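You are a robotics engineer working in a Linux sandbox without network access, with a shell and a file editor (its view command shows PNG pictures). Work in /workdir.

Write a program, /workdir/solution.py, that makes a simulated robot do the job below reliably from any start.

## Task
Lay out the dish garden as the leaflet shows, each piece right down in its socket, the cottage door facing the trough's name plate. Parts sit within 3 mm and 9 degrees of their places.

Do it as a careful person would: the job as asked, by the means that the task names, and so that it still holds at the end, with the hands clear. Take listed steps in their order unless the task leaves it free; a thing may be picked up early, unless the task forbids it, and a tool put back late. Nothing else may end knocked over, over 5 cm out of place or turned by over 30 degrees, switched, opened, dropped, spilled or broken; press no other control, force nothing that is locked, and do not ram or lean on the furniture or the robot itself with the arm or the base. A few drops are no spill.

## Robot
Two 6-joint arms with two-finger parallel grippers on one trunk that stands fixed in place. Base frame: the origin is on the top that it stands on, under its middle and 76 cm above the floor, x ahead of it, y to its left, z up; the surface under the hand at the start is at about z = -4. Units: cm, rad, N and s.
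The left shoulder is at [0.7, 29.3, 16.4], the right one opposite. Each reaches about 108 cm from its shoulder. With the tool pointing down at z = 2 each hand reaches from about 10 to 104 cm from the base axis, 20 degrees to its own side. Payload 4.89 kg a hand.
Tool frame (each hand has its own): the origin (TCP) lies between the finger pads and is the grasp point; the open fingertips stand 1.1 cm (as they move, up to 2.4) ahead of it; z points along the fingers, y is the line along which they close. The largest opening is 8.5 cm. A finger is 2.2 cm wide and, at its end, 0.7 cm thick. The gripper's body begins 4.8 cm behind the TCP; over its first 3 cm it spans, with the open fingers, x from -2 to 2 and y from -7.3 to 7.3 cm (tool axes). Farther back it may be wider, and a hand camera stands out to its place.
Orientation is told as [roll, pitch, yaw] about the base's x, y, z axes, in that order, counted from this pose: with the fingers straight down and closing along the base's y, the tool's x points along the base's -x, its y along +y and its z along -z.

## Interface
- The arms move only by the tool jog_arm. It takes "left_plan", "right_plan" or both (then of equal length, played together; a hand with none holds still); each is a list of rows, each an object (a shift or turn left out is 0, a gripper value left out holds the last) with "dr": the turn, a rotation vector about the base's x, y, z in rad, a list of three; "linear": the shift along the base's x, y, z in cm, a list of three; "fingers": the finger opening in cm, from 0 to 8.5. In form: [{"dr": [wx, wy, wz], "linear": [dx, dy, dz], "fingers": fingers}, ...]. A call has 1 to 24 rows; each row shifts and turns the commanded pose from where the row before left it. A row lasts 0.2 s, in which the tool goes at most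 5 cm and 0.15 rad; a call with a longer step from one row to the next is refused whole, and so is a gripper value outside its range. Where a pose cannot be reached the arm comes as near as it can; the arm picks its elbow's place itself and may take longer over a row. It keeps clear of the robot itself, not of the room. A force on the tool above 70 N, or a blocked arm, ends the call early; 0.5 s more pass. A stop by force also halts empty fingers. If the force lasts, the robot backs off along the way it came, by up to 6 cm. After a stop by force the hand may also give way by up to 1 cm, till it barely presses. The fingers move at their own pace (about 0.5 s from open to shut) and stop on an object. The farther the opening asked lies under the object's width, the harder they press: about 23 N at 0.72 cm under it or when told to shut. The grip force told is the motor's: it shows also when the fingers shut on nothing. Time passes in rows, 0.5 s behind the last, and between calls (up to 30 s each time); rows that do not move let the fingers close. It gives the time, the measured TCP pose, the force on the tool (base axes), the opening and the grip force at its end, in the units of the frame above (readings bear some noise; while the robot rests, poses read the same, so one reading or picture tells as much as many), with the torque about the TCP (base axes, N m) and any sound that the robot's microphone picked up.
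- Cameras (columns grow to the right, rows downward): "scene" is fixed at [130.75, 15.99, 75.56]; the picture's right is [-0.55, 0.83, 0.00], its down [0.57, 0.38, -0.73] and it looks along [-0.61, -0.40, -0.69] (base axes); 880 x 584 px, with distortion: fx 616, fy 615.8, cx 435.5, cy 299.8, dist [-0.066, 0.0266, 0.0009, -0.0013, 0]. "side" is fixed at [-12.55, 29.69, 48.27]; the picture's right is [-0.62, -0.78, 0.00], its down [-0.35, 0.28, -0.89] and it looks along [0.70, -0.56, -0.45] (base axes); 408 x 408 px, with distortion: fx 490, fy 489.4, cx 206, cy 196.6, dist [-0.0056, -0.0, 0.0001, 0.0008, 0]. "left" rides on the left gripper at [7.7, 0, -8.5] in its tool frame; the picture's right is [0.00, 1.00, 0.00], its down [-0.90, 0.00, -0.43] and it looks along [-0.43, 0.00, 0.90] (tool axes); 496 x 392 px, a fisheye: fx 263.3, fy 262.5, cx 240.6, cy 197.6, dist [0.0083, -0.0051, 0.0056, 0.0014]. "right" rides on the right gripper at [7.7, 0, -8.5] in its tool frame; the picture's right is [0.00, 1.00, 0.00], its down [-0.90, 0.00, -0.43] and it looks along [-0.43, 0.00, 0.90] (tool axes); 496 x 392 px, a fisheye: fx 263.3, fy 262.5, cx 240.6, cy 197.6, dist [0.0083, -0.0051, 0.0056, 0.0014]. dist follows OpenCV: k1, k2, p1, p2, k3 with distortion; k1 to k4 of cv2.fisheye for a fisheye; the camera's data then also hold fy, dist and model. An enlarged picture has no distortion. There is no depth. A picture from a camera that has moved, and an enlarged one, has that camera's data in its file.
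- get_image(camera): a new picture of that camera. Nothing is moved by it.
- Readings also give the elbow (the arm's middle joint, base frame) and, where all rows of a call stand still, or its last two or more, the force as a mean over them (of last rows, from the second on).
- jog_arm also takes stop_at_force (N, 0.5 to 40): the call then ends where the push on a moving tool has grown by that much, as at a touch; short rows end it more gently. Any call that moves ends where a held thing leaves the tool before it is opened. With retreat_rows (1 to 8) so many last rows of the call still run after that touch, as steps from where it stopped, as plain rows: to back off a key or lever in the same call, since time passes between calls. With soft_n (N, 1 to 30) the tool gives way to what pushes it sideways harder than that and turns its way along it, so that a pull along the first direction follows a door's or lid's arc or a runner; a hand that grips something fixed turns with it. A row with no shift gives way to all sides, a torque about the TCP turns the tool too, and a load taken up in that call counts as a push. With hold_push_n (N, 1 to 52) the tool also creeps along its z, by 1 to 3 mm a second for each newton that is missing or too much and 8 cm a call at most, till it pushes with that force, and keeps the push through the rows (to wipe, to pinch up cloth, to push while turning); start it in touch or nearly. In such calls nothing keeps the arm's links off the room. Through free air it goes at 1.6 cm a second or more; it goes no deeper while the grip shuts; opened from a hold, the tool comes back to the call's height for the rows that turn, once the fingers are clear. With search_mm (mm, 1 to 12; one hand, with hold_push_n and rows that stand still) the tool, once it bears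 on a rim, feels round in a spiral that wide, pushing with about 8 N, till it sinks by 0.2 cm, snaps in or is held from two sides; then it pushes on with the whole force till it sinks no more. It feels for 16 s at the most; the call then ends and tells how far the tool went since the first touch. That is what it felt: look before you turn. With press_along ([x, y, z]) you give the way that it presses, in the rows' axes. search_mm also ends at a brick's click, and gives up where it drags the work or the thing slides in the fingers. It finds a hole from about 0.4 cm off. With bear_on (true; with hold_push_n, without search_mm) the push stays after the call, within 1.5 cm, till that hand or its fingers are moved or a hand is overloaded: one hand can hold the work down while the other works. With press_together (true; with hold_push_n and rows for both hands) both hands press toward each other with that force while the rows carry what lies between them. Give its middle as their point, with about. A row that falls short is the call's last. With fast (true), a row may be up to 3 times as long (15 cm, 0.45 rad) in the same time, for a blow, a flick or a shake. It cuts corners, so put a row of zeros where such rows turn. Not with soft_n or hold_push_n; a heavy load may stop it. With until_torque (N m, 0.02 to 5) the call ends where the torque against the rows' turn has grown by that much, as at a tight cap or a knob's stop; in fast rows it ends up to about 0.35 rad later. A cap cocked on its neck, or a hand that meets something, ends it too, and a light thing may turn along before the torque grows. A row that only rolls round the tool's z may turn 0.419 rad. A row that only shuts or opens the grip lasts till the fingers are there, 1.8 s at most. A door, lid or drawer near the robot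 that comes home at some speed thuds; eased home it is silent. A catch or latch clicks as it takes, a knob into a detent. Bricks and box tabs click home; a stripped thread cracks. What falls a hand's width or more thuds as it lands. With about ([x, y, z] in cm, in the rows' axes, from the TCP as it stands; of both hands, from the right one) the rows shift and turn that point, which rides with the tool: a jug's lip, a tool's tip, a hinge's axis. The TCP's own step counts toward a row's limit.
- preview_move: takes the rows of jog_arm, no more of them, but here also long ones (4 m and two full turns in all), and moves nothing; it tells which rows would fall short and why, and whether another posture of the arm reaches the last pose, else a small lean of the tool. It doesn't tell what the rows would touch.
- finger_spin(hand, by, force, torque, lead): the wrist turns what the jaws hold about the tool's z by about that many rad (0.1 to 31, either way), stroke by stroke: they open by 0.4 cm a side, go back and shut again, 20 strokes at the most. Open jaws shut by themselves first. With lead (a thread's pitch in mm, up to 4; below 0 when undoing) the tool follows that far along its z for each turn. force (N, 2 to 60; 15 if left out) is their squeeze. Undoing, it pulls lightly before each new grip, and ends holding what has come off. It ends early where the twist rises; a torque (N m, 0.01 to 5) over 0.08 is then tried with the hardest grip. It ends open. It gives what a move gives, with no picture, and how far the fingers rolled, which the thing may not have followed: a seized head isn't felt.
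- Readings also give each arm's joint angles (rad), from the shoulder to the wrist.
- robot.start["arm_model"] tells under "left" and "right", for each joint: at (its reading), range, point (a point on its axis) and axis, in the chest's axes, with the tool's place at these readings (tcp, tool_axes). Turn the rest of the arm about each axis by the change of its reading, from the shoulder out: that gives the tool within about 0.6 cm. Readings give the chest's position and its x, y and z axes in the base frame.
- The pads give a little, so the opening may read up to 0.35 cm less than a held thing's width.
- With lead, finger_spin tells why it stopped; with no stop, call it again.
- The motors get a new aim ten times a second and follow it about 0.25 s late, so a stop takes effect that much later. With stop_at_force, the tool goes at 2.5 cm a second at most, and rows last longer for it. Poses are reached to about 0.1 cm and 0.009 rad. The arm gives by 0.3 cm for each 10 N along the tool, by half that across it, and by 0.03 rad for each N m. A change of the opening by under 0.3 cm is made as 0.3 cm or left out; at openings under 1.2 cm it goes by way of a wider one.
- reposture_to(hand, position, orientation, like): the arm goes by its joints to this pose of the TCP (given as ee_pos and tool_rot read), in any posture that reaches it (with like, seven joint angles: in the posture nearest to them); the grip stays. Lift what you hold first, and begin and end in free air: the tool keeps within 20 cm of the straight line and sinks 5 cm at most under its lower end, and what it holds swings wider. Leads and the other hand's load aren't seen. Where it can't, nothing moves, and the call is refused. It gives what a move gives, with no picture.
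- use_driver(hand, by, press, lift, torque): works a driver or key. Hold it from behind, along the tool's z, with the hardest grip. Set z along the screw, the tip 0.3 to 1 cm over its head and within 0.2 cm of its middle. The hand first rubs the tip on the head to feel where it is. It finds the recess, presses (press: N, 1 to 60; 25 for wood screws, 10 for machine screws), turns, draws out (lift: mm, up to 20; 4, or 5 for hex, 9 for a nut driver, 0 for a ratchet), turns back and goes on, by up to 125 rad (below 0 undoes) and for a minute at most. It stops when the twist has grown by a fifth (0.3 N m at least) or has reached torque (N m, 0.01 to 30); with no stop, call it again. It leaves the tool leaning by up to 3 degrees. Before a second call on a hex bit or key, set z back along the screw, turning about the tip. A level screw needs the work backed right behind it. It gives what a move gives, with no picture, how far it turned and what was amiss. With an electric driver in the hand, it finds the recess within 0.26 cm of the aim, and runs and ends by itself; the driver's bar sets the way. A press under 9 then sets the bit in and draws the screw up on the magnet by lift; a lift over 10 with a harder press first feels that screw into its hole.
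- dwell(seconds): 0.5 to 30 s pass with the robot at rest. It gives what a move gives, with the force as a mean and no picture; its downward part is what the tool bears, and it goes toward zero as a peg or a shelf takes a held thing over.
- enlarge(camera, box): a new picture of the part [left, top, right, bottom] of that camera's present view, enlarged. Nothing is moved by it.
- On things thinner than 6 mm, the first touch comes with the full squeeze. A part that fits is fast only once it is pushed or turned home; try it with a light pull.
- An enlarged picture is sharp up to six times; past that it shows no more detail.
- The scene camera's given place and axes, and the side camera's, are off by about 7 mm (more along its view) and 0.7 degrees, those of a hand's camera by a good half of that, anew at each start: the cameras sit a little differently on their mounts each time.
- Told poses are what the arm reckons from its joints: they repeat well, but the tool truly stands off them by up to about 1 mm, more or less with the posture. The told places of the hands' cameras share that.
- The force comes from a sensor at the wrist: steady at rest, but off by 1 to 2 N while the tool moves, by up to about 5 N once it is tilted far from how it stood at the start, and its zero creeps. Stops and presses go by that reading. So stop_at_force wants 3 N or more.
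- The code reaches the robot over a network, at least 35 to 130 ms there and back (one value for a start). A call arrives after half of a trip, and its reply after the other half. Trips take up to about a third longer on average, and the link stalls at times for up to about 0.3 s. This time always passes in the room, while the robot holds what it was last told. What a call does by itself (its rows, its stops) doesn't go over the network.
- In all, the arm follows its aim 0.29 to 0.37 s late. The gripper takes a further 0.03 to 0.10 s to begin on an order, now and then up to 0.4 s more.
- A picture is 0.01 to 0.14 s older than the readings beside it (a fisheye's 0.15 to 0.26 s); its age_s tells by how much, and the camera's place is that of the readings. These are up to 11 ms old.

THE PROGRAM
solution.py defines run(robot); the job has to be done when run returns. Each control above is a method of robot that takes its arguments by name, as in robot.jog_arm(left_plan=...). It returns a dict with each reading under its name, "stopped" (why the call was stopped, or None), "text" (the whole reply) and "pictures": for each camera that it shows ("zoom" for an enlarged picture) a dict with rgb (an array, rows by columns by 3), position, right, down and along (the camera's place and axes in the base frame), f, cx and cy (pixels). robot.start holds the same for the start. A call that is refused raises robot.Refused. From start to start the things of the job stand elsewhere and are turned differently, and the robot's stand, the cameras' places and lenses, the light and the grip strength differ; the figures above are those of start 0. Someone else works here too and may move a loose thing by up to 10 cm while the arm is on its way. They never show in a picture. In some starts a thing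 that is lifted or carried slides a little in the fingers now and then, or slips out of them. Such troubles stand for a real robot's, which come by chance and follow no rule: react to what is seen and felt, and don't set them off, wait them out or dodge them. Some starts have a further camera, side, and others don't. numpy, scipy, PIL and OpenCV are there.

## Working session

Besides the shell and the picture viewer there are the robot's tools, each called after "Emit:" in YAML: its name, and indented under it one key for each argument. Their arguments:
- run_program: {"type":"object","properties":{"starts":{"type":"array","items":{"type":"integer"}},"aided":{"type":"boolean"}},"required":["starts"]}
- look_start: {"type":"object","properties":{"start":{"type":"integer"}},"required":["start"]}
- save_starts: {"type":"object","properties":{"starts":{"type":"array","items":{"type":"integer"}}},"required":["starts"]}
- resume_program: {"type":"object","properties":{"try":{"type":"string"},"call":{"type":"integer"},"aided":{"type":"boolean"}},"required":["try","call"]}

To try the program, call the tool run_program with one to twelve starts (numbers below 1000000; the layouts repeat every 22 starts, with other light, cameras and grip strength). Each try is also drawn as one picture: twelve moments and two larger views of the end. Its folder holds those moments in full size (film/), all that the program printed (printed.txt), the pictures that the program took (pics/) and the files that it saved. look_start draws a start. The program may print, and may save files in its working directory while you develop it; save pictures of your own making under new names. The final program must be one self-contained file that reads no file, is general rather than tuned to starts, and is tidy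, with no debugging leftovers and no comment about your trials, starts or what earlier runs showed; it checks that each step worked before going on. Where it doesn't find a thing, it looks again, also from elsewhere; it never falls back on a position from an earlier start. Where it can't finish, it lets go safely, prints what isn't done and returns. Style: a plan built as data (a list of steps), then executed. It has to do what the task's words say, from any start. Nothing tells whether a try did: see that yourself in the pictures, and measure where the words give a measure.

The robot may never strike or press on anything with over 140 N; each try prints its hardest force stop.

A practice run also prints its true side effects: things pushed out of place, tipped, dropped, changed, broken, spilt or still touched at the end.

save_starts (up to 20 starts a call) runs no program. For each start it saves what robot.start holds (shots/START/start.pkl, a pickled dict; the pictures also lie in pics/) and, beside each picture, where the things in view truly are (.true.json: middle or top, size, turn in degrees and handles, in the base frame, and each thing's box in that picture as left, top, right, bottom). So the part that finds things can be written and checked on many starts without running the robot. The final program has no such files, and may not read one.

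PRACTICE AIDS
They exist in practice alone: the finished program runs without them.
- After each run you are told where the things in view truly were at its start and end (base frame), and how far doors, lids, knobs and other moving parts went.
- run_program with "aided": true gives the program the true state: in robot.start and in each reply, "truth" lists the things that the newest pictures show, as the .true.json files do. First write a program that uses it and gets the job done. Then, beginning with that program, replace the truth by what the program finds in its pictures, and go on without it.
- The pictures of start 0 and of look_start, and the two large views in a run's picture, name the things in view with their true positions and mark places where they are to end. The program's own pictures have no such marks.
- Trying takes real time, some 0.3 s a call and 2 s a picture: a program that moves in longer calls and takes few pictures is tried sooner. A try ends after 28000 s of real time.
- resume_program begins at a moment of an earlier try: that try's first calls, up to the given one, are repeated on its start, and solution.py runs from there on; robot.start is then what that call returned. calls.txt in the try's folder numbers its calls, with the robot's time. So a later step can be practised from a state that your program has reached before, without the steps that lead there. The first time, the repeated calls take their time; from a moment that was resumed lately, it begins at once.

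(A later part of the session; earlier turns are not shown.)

```bash
cd /workdir && ls && wc -l src/* dev/tail.py && cat build.py && cat dev/tail.py
```

```text
build.py
dev
pics
runs
shots
snap
solution.py
src
start0
v
   128 src/a_geometry.py
   120 src/b_arm.py
   194 src/c_space.py
    52 src/d_paints.py
    85 src/e_shapes.py
   266 src/f_sight.py
   163 src/g_kit.py
   158 src/h_bench.py
   189 src/i_finding.py
   169 src/j_moves.py
   131 src/k_rig.py
    23 src/l_plan.py
   304 src/m_job.py
   100 dev/tail.py
  2082 total
import glob,sys,re
src='\n\n'.join(open(f).read() for f in sorted(glob.glob('/workdir/src/[a-z]_*.py')))
if 'final' in sys.argv: src=''.join(l for l in src.splitlines(True) if '#DBG' not in l)
else: src+=open('/workdir/dev/tail.py').read()
open('/workdir/solution.py','w').write(src); compile(src,'solution.py','exec'); print(len(src.splitlines()),'lines')


# ---- development logging
import time as _time, pickle as _pickle, traceback as _tb, os as _os
np.set_printoptions(precision=2, suppress=True, linewidth=200)
_S = dict(out=None, rig=None, truth={}, n=0, t0=_time.time())
_TN = {'plug echeveria': 'echeveria', 'plug nerve plant': 'nerve plant', 'plug fern': 'fern', 'cottage chimney': 'chimney', 'straw beehive': 'beehive', 'garden bridge': 'bridge', 'wishing well': 'well', 'picket fence': 'fence', 'lantern firebox': 'firebox', 'garden toadstool': 'toadstool'}


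def _truth_of(piece, frame):
    c = [t for t in _S['truth'].get('things', []) if _TN.get(t['name'], t['name']) == piece.kind.name or t['name'] == 'garden toadstool' and 'toad' in piece.kind.name]
    if not c or frame is None:
        return ''
    t = min(c, key=lambda t: np.linalg.norm(t['centre'] - carry(frame, piece.kind.shape.middle)))
    return f"| TRUE err {carry(frame, [0, 0, t['size'][2] / 2]) - t['centre']} tilt {t['tilt']} yaw {t['yaw']} foot {t['foot_top_z'][0]}"


def _save(tag, views, shape, frame, extra):
    name = f"n{_S['n']:03d}_{tag}"
    ims = []
    for k, v in enumerate(views):
        im = v.rgb[..., ::-1].copy()
        for sh, fr, vv, col in [(shape, frame, v, (0, 255, 0))] + ([(*extra, (255, 0, 255))] if extra and k == 0 else []):
            if fr is not None:
                for p in visible_edges(sh, fr, vv, 0.15).pixels:
                    cv2.circle(im, tuple(np.round(p * 8).astype(int)), 7, col, -1, cv2.LINE_AA, 3)
        ims.append(cv2.resize(im, (int(im.shape[1] * 440 / im.shape[0]), 440), interpolation=cv2.INTER_AREA))
    if ims:
        cv2.imwrite(name + '.jpg', np.hstack(ims))
    names = {id(s): ('screen', i) for i, s in enumerate(SCREENS)}
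    _pickle.dump(dict(frame=frame, trough=_S['rig'].space.trough, state={k: v for k, v in _S['rig'].reading.items() if k not in ('pictures', 'text', 'truth')},
                      pieces=[(p.kind.name, p.frame, p.seated) for p in _S['g'].pieces], truth=_S['truth'],
                      views=[dict(cam=v.camera.name, mount=v.camera.mount, cast=v.camera.cast, told=v.told, focal=v.focal, centre=v.centre,
                                  png=cv2.imencode('.jpg', v.rgb, [1, 95])[1], state=_S.get(id(v.rgb))) for v in views]), open(name + '.pkl', 'wb'))


def note(*args, views=None, extra=None):
    out, piece, frame = [], None, None
    o = _S['rig'].space.trough[:3, 3]
    for a in args:
        if isinstance(a, Piece):
            piece = a
            out.append(a.kind.name)
        elif isinstance(a, Finding):
            frame = a.frame
            out.append(f"q {a.quality:.2f}" + (f" foot {frame[:3, 3] - o} tilt {tilt_of(frame) / DEG:.1f} yaw {yaw_of(frame) / DEG:.0f} {'S' if a.standing else ''}" if frame is not None else ''))
        elif isinstance(a, Move):
            out.append(f"{a.side} {a.purpose} w{a.pinch.width:.2f} cost {a.cost:.1f} tilts {angle_between(a.take[:3, 2], -Z) / DEG:.0f}/{angle_between(a.put[:3, 2], -Z) / DEG:.0f} cam {'up' if a.put[2, 0] > 0 else 'low'} tip-foot {carry(inv(piece.frame) @ a.take, [0, 0, fingertip(a.pinch.width)])}")
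        else:
            out.append(f"{a:.2f}" if isinstance(a, float) else str(a))
    _S['n'] += 1
    print(f"{_S['n']:3d} t{_S['rig'].reading['clock']:.0f} c{_S['calls']}", *out, _truth_of(piece, frame) if piece else '', file=_S['out'], flush=True)
    if views:
        _save(args[0], views, piece.kind.shape, frame, extra)


class _Spy:
    def __init__(self, robot):
        self._robot = robot

    def __getattr__(self, name):
        thing = getattr(self._robot, name)
        if name in ('start', 'Refused'):
            return thing

        def call(**k):
            _S['calls'] += 1
            r = thing(**k)
            if r.get('truth') and name == 'enlarge':
                t = r['truth']
                _S['truth'] = t if isinstance(t, dict) else dict(things=t)
            if name == 'enlarge':
                r['pictures']['zoom']['rgb'] = np.ascontiguousarray(r['pictures']['zoom']['rgb'])
                _S[id(r['pictures']['zoom']['rgb'])] = {k: v for k, v in _S['rig'].reading.items() if k.endswith(('pos', 'rot', 'opening', 'angles'))}
            odd = {k: v for k, v in r.items() if 'leant' in k or 'out of reach' in k or 'sound' in k}
            if name != 'enlarge' and (r.get('stopped') and 'stop_at_force' not in k or odd):
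                print('   !', _S['calls'], r.get('stopped'), odd, file=_S['out'], flush=True)
            return r
        return call


_run, _init = run, Gardener.__init__


def _spy_init(self, robot):
    _init(self, robot)
    _S.update(rig=self.rig, g=self)


Gardener.__init__ = _spy_init


def run(robot):
    _S.update(out=open('out.txt', 'w'), calls=0)
    try:
        _run(_Spy(robot))
    except Exception:
        print(_tb.format_exc(), file=_S['out'], flush=True)
        print('CRASH', _tb.format_exc()[-300:])
    note('end', 'cpu', _time.process_time(), 'real', _time.time() - _S['t0'], [p.kind.name for p in _S['g'].pieces if not p.seated])
```

```bash
cd /workdir && cat src/k_rig.py src/l_plan.py src/m_job.py
```

```text
# ---------------------------------------------------------------- moving and looking

class Setback(Exception):
    """Something did not go as it should; the message says what."""


ROW_SHIFT, ROW_TURN, CALL_ROWS = 4.6, 0.135, 24
STILL = {"linear": [0, 0, 0]}


def steps_between(tools):
    """For each step from one pose to the next, the share of a row's limits that it takes."""
    turns = turn_of(tools[1:, :3, :3] @ np.swapaxes(tools[:-1, :3, :3], 1, 2))
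    shifts = np.diff(tools[:, :3, 3], axis=0)
    return np.maximum(np.linalg.norm(shifts, axis=1) / ROW_SHIFT, np.linalg.norm(turns, axis=1) / ROW_TURN)


class Rig:
    """The robot's controls, in terms of poses, joint paths and views."""

    def __init__(self, robot):
        self.robot, self.space = robot, Space(np.eye(4))
        self.cameras = {name: Camera(name, 0.06 if name in SIDES else 0.2) for name in robot.start["pictures"]}
        self.take(robot.start)

    def take(self, reading):
        self.reading = reading
        for side in SIDES:
            self.space.postures[side] = np.delete(reading[side + "_joint angles"], 2)

    def tool(self, side):
        axes = Rotation.from_euler("xyz", self.reading[side + "_tool_rot"]).as_matrix()
        return pose(self.reading[side + "_ee_pos"], axes @ TOOL_DOWN)

    def opening(self, side):
        return self.reading[side + "_opening"]

    def jog(self, side, rows, **options):
        """Plays rows; tells whether they ran to their end."""
        try:
            self.take(self.robot.jog_arm(**{side + "_plan": rows}, **options))
        except self.robot.Refused as refusal:
            raise Setback(f"a move was refused: {refusal}") from None
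        if any("out of reach" in key for key in self.reading):
            raise Setback("a pose was out of reach")
        return not self.reading["stopped"]

    def play(self, side, tools, opening=None, **options):
        """Goes through these poses, a row each, and settles; tells whether it got to the end."""
        tools = np.concatenate([tools, tools[-1:]])
        for first in range(0, len(tools), CALL_ROWS):
            batch = [self.tool(side), *tools[first:first + CALL_ROWS]]
            rows = [{"linear": (b[:3, 3] - a[:3, 3]).tolist(), "dr": turn_of(b[:3, :3] @ a[:3, :3].T).tolist()}
                    for a, b in zip(batch, batch[1:])]
            if opening is not None:
                rows[0]["fingers"] = float(opening)
            if not self.jog(side, rows, **options):
                return False
        return True

    def line(self, side, goal, pace):
        start = self.tool(side)
        distance, angle = apart(start, goal)
        count = int(max(distance / pace, angle / min(ROW_TURN, pace / 12))) + 1
        return between(start, goal, np.arange(1, count + 1) / count)

    def glide(self, side, goal, pace=2.0):
        """Goes straight to a pose, by `pace` cm a row."""
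        if not self.play(side, self.line(side, goal, pace)):
            raise Setback(self.reading["stopped"])

    def feel(self, side, goal, pace, force):
        """Goes straight toward a pose, till the tool is pushed by that force; tells whether it got there."""
        return self.play(side, self.line(side, goal, pace), stop_at_force=force)

    def grip(self, side, opening):
        self.jog(side, [{"fingers": float(np.clip(opening, 0, WIDEST))}, STILL])

    def follow(self, side, path, opening=None):
        """Follows a joint path, more slowly where there is little room."""
        tools = []
        for a, b in zip(path, path[1:]):
            q = np.linspace(a, b, 2 + int(joint_distance(a, b) / 0.5))
            pace = np.clip(0.4 + self.space.travel_room(side, q[1:]) / 4, 0.4, 1)
            rows = np.r_[0, np.cumsum(steps_between(tool_at(side, q)) / pace)]
            shares = np.interp(np.linspace(0, rows[-1], 2 + int(rows[-1]))[1:], rows, np.linspace(0, 1, len(q)))
            tools += list(tool_at(side, a + np.r_[shares, 1][:, None] * (b - a)))
        if not self.play(side, np.array(tools[:-1]), opening):
            raise Setback(self.reading["stopped"])

    def travel(self, side, posture, opening=None, effort=400):
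        """Goes round all obstacles to a posture; tells whether there was a way."""
        path = self.space.route(side, posture, effort)
        if path:
            self.follow(side, path, opening)
        return bool(path)

    def raw_pixels(self, name, points):
        """Where points lie in a camera's own, distorted picture."""
        lens = self.robot.start["pictures"][name]
        told = self.tool(name) @ CAMERA_IN_TOOL if name in SIDES else View.of(None, lens).told
        local = carry(inv(told @ self.cameras[name].mount), points)
        angle = angle_between(local, Z)[..., None]
        square = np.tan(np.minimum(angle, 1.0)) ** 2
        out = angle if name in SIDES else np.sqrt(square) * (1 + lens["dist"][0] * square + lens["dist"][1] * square ** 2)
        return unit(local[..., :2]) * out * lens["f"] + [lens["cx"], lens["cy"]]

    def look(self, name, points=None):
        """An enlarged view of these points, or of all that the camera sees; None where they are out of its sight."""
        size = np.array(self.robot.start["pictures"][name]["rgb"].shape[1::-1])
        low, high = np.zeros(2), size - 1
        if points is not None:
            pixels = self.raw_pixels(name, points)
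            middle, half = (pixels.max(0) + pixels.min(0)) / 2, np.maximum(np.ptp(pixels, axis=0), size.max() / 6) / 2
            low, high = np.maximum(middle - half, low), np.minimum(middle + half, high)
            if np.any(high - low < np.minimum(half, size / 2)):
                return None
        picture = self.robot.enlarge(camera=name, box=[int(edge) for edge in (*low, *high)])["pictures"]["zoom"]
        blockers = [(shape, self.space.trough) for shape in SCREENS]
        for side in SIDES:
            blockers += arm_blockers(side, self.space.postures[side], self.tool(side), self.opening(side), side == name)
        return View.of(self.cameras[name], picture, blockers)


def around(spot, radius):
    """Points that span a ball."""
    return spot + radius * unit([[i, j, k] for i in (-1, 0, 1) for j in (-1, 0, 1) for k in (-1, 0, 1)])


def direction(azimuth, elevation):
    return spin(azimuth * DEG * Z) @ spin(-elevation * DEG * Y) @ X
# ---------------------------------------------------------------- the plan

# A step seats a piece on the trough or on another piece: where its foot comes to be, in the frame of what it
# goes on, and how deep it goes in. The trough's y points to the name plate, as the cottage's does to its door.
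Step = namedtuple("Step", "piece on foot depth")
PLAN = [
    Step("echeveria", "trough", (-10.8, -5.6, -1.0), 1.6),
    Step("nerve plant", "trough", (-6.0, -5.5, -1.0), 1.6),
    Step("fern", "trough", (2.0, -5.5, -1.0), 1.6),
    Step("cottage", "trough", (8.7, -4.5, -0.45), 1.05),
    Step("cottage roof", "cottage", (0, 0, 3.5), 0.7),
    Step("chimney", "cottage roof", (-1.2, 0, 1.3), 2.0),
    Step("beehive", "trough", (-10.6, 0, -0.57), 1.17),
    Step("bridge", "trough", (-2.8, 1.2, -0.8), 1.4),
    Step("well", "trough", (4.7, 1.7, -0.3), 0.9),
    Step("yellow toadstool", "trough", (-5.6, 6.2, -0.55), 1.15),
    Step("red toadstool", "trough", (11.0, 1.4, -0.55), 1.15),
    Step("fence", "trough", (3.8, 6.6, -0.9), 1.5),
    Step("fence", "trough", (10.0, 6.6, -0.9), 1.5),
    Step("lantern post", "trough", (-10.1, 5.8, -0.6), 1.2),
    Step("firebox", "lantern post", (0, 0, 3.6), 0.7),
    Step("lantern roof", "firebox", (0, 0, 1.8), 0.6),
]
# ---------------------------------------------------------------- the job

ATTEMPTS = 8
TROUGH_SIGHTS = {"left": [(150, 80), (90, 50), (180, 50), (30, 60)], "right": [(150, 45), (90, 55), (0, 70), (180, 80)]}
SURVEY_SPOTS = [(-46, -19), (-52, -3), (-48, 15), (-30, -9), (-28, 14), (-8, 17), (0, -3), (12, 17), (26, 10), (26, -7),
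                (19, -19), (-45, 32), (-20, 32), (5, 32), (25, 32), (-46, -31), (22, -31)]


class Gardener:
    """Finds the pieces and seats them."""

    def __init__(self, robot):
        self.rig = Rig(robot)
        self.space = self.rig.space
        self.pieces = [Piece(KINDS[step.piece], step) for step in PLAN]
        self.side = "left"
        self.held = None

    # ---- getting about

    def use(self, side):
        """Makes this the working arm; the other one goes to rest."""
        if side != self.side:
            self.go(RESTS[self.side])
            self.side = side

    def go(self, posture, opening=None):
        self.space.tall = [solid for piece in self.others() for solid in placed(piece.kind.bulk, piece.frame)
                           if top_of(solid) > CLUTTER_TOP]
        if not self.rig.travel(self.side, posture, opening):
            raise Setback(f"the {self.side} arm found no way")

    def others(self, but=None):
        return [piece for piece in self.pieces if piece.frame is not None and piece is not but and piece is not self.held]

    def unfold(self):
        """Brings the right elbow forward under the wall bracket."""
        lift = self.space.postures["right"][1]
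        for first in np.argsort(np.abs(ELBOW_GATE[:, 1] - lift)) if lift < -0.08 else ():
            if path := self.space.route("right", ELBOW_GATE[first], effort=30):
                return self.rig.follow("right", path + list(ELBOW_GATE[first + 1:]))

    # ---- looking

    def look(self, name, spot, radius):
        view = self.rig.look(name, around(spot, radius))
        return [view] if view else []

    def look_from(self, spot, radius, sight, distance, sides=None):
        """A list with a hand camera's view of a spot from about that direction; empty where no arm gets there."""
        for side in sides or (self.side, mate_of(self.side)):
            for posture in islice(viewing_postures(self.space, side, spot, sight, distance), 3):
                self.use(side)
                if self.rig.travel(side, posture, effort=100):
                    return self.look(side, spot, radius)
        return []

    def look_over_table(self):
        """Enlarged scene views that together cover the table."""
        views = [self.rig.look("scene", carry(self.space.trough, [[x + a, y, z] for a in (-18, 18) for y in (-26, 22) for z in (-4, 3)]))
                 for x in (-45, -17, 14)]
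        return [view for view in views if view]

    def find_the_trough(self):
        """Finds the trough, and by its rings how the cameras sit."""
        for name in ["scene", *self.rig.cameras]:
            if (trough := find_trough(replace(self.rig.look(name), blockers=[]))) is not None:
                break
        else:
            raise Setback("the trough is nowhere in sight")
        self.space.trough[:] = trough
        views = []
        for side in ("left", "right"):
            self.use(side)
            if side == "right":
                self.unfold()
            for sight in TROUGH_SIGHTS[side]:
                views += self.look_from(self.space.trough[:3, 3], 16, direction(*sight), 32, [side])
            self.go(RESTS[side])
            if side == "left":
                views += self.look("scene", self.space.trough[:3, 3], 18)
            trough = calibrate(self.space.trough.copy(), views)
            self.space.trough[:] = trough
            note("trough", trough[:3, 3], yaw_of(trough), [c.mount[:3, 3] for c in self.rig.cameras.values()])  #DBG

    def survey(self, wanted, last_seen=None):
        """Looks for the pieces that are missing, with the scene camera and then with the hands, till these are found."""
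        trough = self.space.trough
        spots = list(carry(trough, [[*spot, TABLE_Z + 2] for spot in SURVEY_SPOTS]))
        if last_seen is not None:
            spots = sorted([last_seen] + spots, key=lambda spot: np.linalg.norm(spot - last_seen))
            discover(self.pieces, self.look_from(spots.pop(0), 14, direction(120, 65), 32), [], trough)
        if any(piece.frame is None for piece in wanted):
            wide = self.look_over_table()
            discover(self.pieces, wide, [], trough)
        for spot in spots:
            if all(piece.frame is not None for piece in wanted):
                return
            discover(self.pieces, self.look_from(spot, 14, direction(120, 55), 32), wide, trough)

    def close_views(self, piece, names, spot, span=1.0):
        views = [view for name in names for view in self.look(name, spot, piece.kind.shape.radius + span)]
        return [view.behind(in_the_way(self.others(piece))) for view in views]

    def study(self, piece):
        """Looks at a piece from two sides, to tell how it lies; forgets its place if it isn't there."""
        spot, radius = piece.middle, piece.kind.shape.radius + 2.5
        outward = yaw_of(swing(X, (spot - self.space.trough[:3, 3] + [10, 30, 0]) * [1, 1, 0])) / DEG
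        views = self.look("scene", spot, radius)
        eyes = []
        for azimuth, elevation in ((outward, 70), (outward + 50, 35), (outward - 50, 35), (outward + 120, 40), (outward - 120, 40)):
            if len(eyes) < 2:
                eyes += self.look_from(spot, radius, direction(azimuth, elevation), 22)
        views = [view.behind(in_the_way(self.others(piece))) for view in eyes + views]
        finding = UNSEEN
        if views:
            search = Search(piece.kind, views, spot, 2.0, self.space.trough)
            finding = best_of([search.standing(), search.tumbled()])
        note("study", piece, finding, views=views)  #DBG
        if finding.quality < LIKELY:
            piece.false_spots.append(spot)
            finding = UNSEEN
        piece.found(finding, studied=True)

    def locate(self, piece, last_seen=None):
        """Makes sure that a piece's pose is known well enough to choose a hold."""
        for _ in range(4):
            if piece.frame is None:
                self.survey([piece], last_seen)
                if piece.frame is None:
                    break
            if piece.standing or piece.studied:
                return
            last_seen = piece.middle
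            self.study(piece)
        if piece.frame is None:
            raise Setback("it is nowhere in sight")

    def confirm(self, piece):
        """Checks a piece's pose from the hand that is about to take it; tells whether it still holds."""
        views = self.close_views(piece, [self.side, "scene"], piece.middle, 1.5)
        if not views:
            return piece.studied
        if piece.standing:
            finding = Search(piece.kind, views, piece.middle, 1.4, self.space.trough).upright_or_leaning()
            note("confirm", piece, finding, views=views)  #DBG
            good = finding.standing and finding.quality > (LIKELY if piece.studied else 0.7)
            if good:
                piece.frame = finding.frame
        else:
            agreed, count = agreement(piece.kind.shape, piece.frame, views[0])
            fit = refine(piece.kind.shape, Fit(piece.frame, np.zeros((len(views), 3))), views,
                         near(piece.frame, 0.05, 0.02, about=piece.kind.shape.middle), (0.3, 0.15))
            finding = Finding(quality(piece.kind.shape, fit, views), fit.frame, False)
            note("confirm", piece, finding, agreed, count, views=views)  #DBG
            good = count < 0.2 or finding.quality > 0.5
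            if good:
                piece.frame = fit.frame
        if not good:
            piece.standing = piece.studied = False
        return good

    # ---- handling

    def support_of(self, piece):
        return next((other for other in self.pieces if other.kind.name == piece.step.on), None)

    def place_of(self, piece):
        support = self.support_of(piece)
        base = support.frame if support else self.space.trough
        return pose(carry(base, piece.step.foot), spin(yaw_of(self.space.trough) * Z))

    def approach(self, piece):
        """Chooses a move and brings the hand over the piece; gives None if the piece isn't as it seemed."""
        planner = Planner(self.space, piece.kind, self.others(piece))
        for looked in (False, True):
            move = planner.best(piece.frame, self.place_of(piece))
            if not move.side:
                if piece.studied:
                    raise Setback("no hand can take it where it lies")
                piece.standing = False
                return None
            note("move", piece, move)  #DBG
            self.use(move.side)
            self.space.riding[move.side] = coarse_hand_balls(move.pinch.span)
            self.go(move.postures[0], move.pinch.span)
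            if not looked and not self.confirm(piece):
                return None
        return move

    def pick(self, piece, move):
        """Takes the piece and lifts it; gives its pose in the tool's frame."""
        rig, side, width = self.rig, self.side, move.pinch.width
        if not rig.feel(side, move.take, 0.5, 8) and apart(rig.tool(side), move.take)[0] > 0.4:
            raise Setback("the hand met something on its way down")
        rig.glide(side, move.take, 0.3)
        rig.grip(side, width - 1.0)
        note("gripped", rig.opening(side), width)  #DBG
        grip = inv(rig.tool(side)) @ piece.frame
        if rig.opening(side) < max(width - 0.6, 0.15):
            raise Setback("the fingers closed on nothing")
        self.held = piece
        ball = [*carry(grip, piece.kind.shape.middle), piece.kind.shape.radius - 0.6]
        self.space.riding[side] = np.vstack([coarse_hand_balls(width), ball])
        rig.glide(side, shifted(rig.tool(side), 1.8 * Z), 0.5)
        rig.glide(side, tool_at(side, move.postures[0])[0])
        return grip

    def sight_in(self, piece, grip, goal):
        """Measures the piece in the hand, and its place, in the same views."""
        tool, shape = self.rig.tool(self.side), piece.kind.shape
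        frame = tool @ grip
        views = self.close_views(piece, [self.side, "scene"], carry(frame, [0, 0, 1]), 2.5)
        prior = near(frame, np.array([0.15, 0.05, 0.15]), np.array([0.015, 0.06, 0.03]), tool[:3, :3], shape.middle)
        slacks = [0.02 if view.camera.name == self.side else view.camera.slack for view in views]
        fit = refine(shape, Fit(frame, np.zeros((len(views), 3))), views, prior, slacks=slacks)
        held = quality(shape, fit, views)
        support = self.support_of(piece)
        base_shape, base = (support.kind.shape, support.frame) if support else (RINGS, self.space.trough)
        view = replace(views[0], blockers=[b for b in views[0].blockers if b[1] is not base]).behind([(shape, fit.frame)])
        seen = refine(base_shape, Fit(base, np.zeros((1, 3))), [view],
                      near(base, np.array([0.12, 0.12, 0.05]), 0.002), (0.3, 0.15, 0.1), [0.01])
        note("sight", piece, Finding(held, fit.frame, False), "in hand", fit.frame[:3, 3] - frame[:3, 3], apart(fit.frame, frame)[1] / DEG, "base", (seen.frame @ inv(base) @ goal - goal)[:3, 3], views=views, extra=(base_shape, seen.frame, view))  #DBG
        return inv(tool) @ fit.frame, seen.frame @ inv(base) @ goal

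    def insert(self, piece, grip, goal):
        rig, side, depth = self.rig, self.side, piece.step.depth
        if not rig.feel(side, shifted(goal, (depth + 0.9) * Z) @ inv(grip), 0.5, 8):
            raise Setback("the piece met something on its way down")
        grip, goal = self.sight_in(piece, grip, goal)
        aim = goal @ inv(grip)
        rig.glide(side, shifted(aim, (depth + 0.4) * Z), 0.3)
        rig.glide(side, shifted(aim, (depth + 0.3) * Z), 0.3)
        for force in (4, 8, 8):
            rig.feel(side, shifted(aim, -1.5 * Z), 0.12, force)
            note("touch", (rig.tool(side) - aim)[:3, 3], rig.reading[side + "_force"], rig.reading["stopped"])  #DBG
            short = rig.tool(side)[2, 3] - aim[2, 3]
            if short > depth - 0.45:
                rig.jog(side, [STILL] * 3, hold_push_n=12, search_mm=4, press_along=[0, 0, -1])
                note("search", (rig.tool(side) - aim)[:3, 3], rig.reading[side + "_force"], rig.reading["text"][:600])  #DBG
        return grip

    def let_go(self, move, grip):
        rig, side, piece = self.rig, self.side, self.held
        piece.frame, self.held = rig.tool(side) @ grip, None
        rig.grip(side, move.pinch.span)
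        self.rise()

    def rise(self):
        side = self.side
        self.space.riding[side] = coarse_hand_balls(self.rig.opening(side))
        self.space.tall = [solid for piece in self.others() for solid in placed(piece.kind.bulk, piece.frame)
                           if top_of(solid) > CLUTTER_TOP]
        self.rig.glide(side, raised(self.space, self.rig.tool(side), self.space.riding[side]), 1.5)

    def check(self, piece, goal):
        """Looks whether a piece that has been let go sits in its place."""
        shape = piece.kind.shape
        views = self.close_views(piece, [self.side, "scene"], carry(goal, shape.middle))
        support = self.support_of(piece)
        fit = refine(shape, Fit(piece.frame, np.zeros((len(views), 3))), views, near(piece.frame, 0.3, 0.1))
        note("check", piece, Finding(quality(shape, fit, views), fit.frame, False), "off", (fit.frame - goal)[:3, 3], views=views)  #DBG
        piece.frame, piece.seated = fit.frame, True

    def handle(self, piece):
        """Takes a piece to its place, or a step nearer to it."""
        self.locate(piece)
        move = self.approach(piece)
        if not move:
            return
        start = piece.frame
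        grip = self.pick(piece, move)
        self.go(move.postures[2])
        goal = move.put @ inv(move.take) @ start
        if move.purpose == "seat":
            grip = self.insert(piece, grip, goal)
            self.let_go(move, grip)
            self.check(piece, goal)
        else:
            self.rig.feel(self.side, shifted(goal, 0.7 * Z) @ inv(grip), 0.5, 5)
            self.rig.feel(self.side, shifted(goal, -0.5 * Z) @ inv(grip), 0.12, 4)
            self.let_go(move, grip)
            piece.standing, piece.studied = tilt_of(goal) < 0.1, False

    def seat(self, piece):
        for _ in range(ATTEMPTS):
            try:
                self.handle(piece)
            except Setback as setback:
                note("SETBACK", piece, setback, self.rig.reading["text"][:500])  #DBG
                self.rig.grip(self.side, self.rig.opening(self.side) + 1.2)
                self.held, piece.standing, piece.studied = None, False, False
                self.rise()
            if piece.seated:
                return


def run(robot):
    gardener = Gardener(robot)
    gardener.find_the_trough()
    gardener.survey(gardener.pieces)
    for piece in gardener.pieces:
        gardener.seat(piece)
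    gardener.go(RESTS[gardener.side])
```

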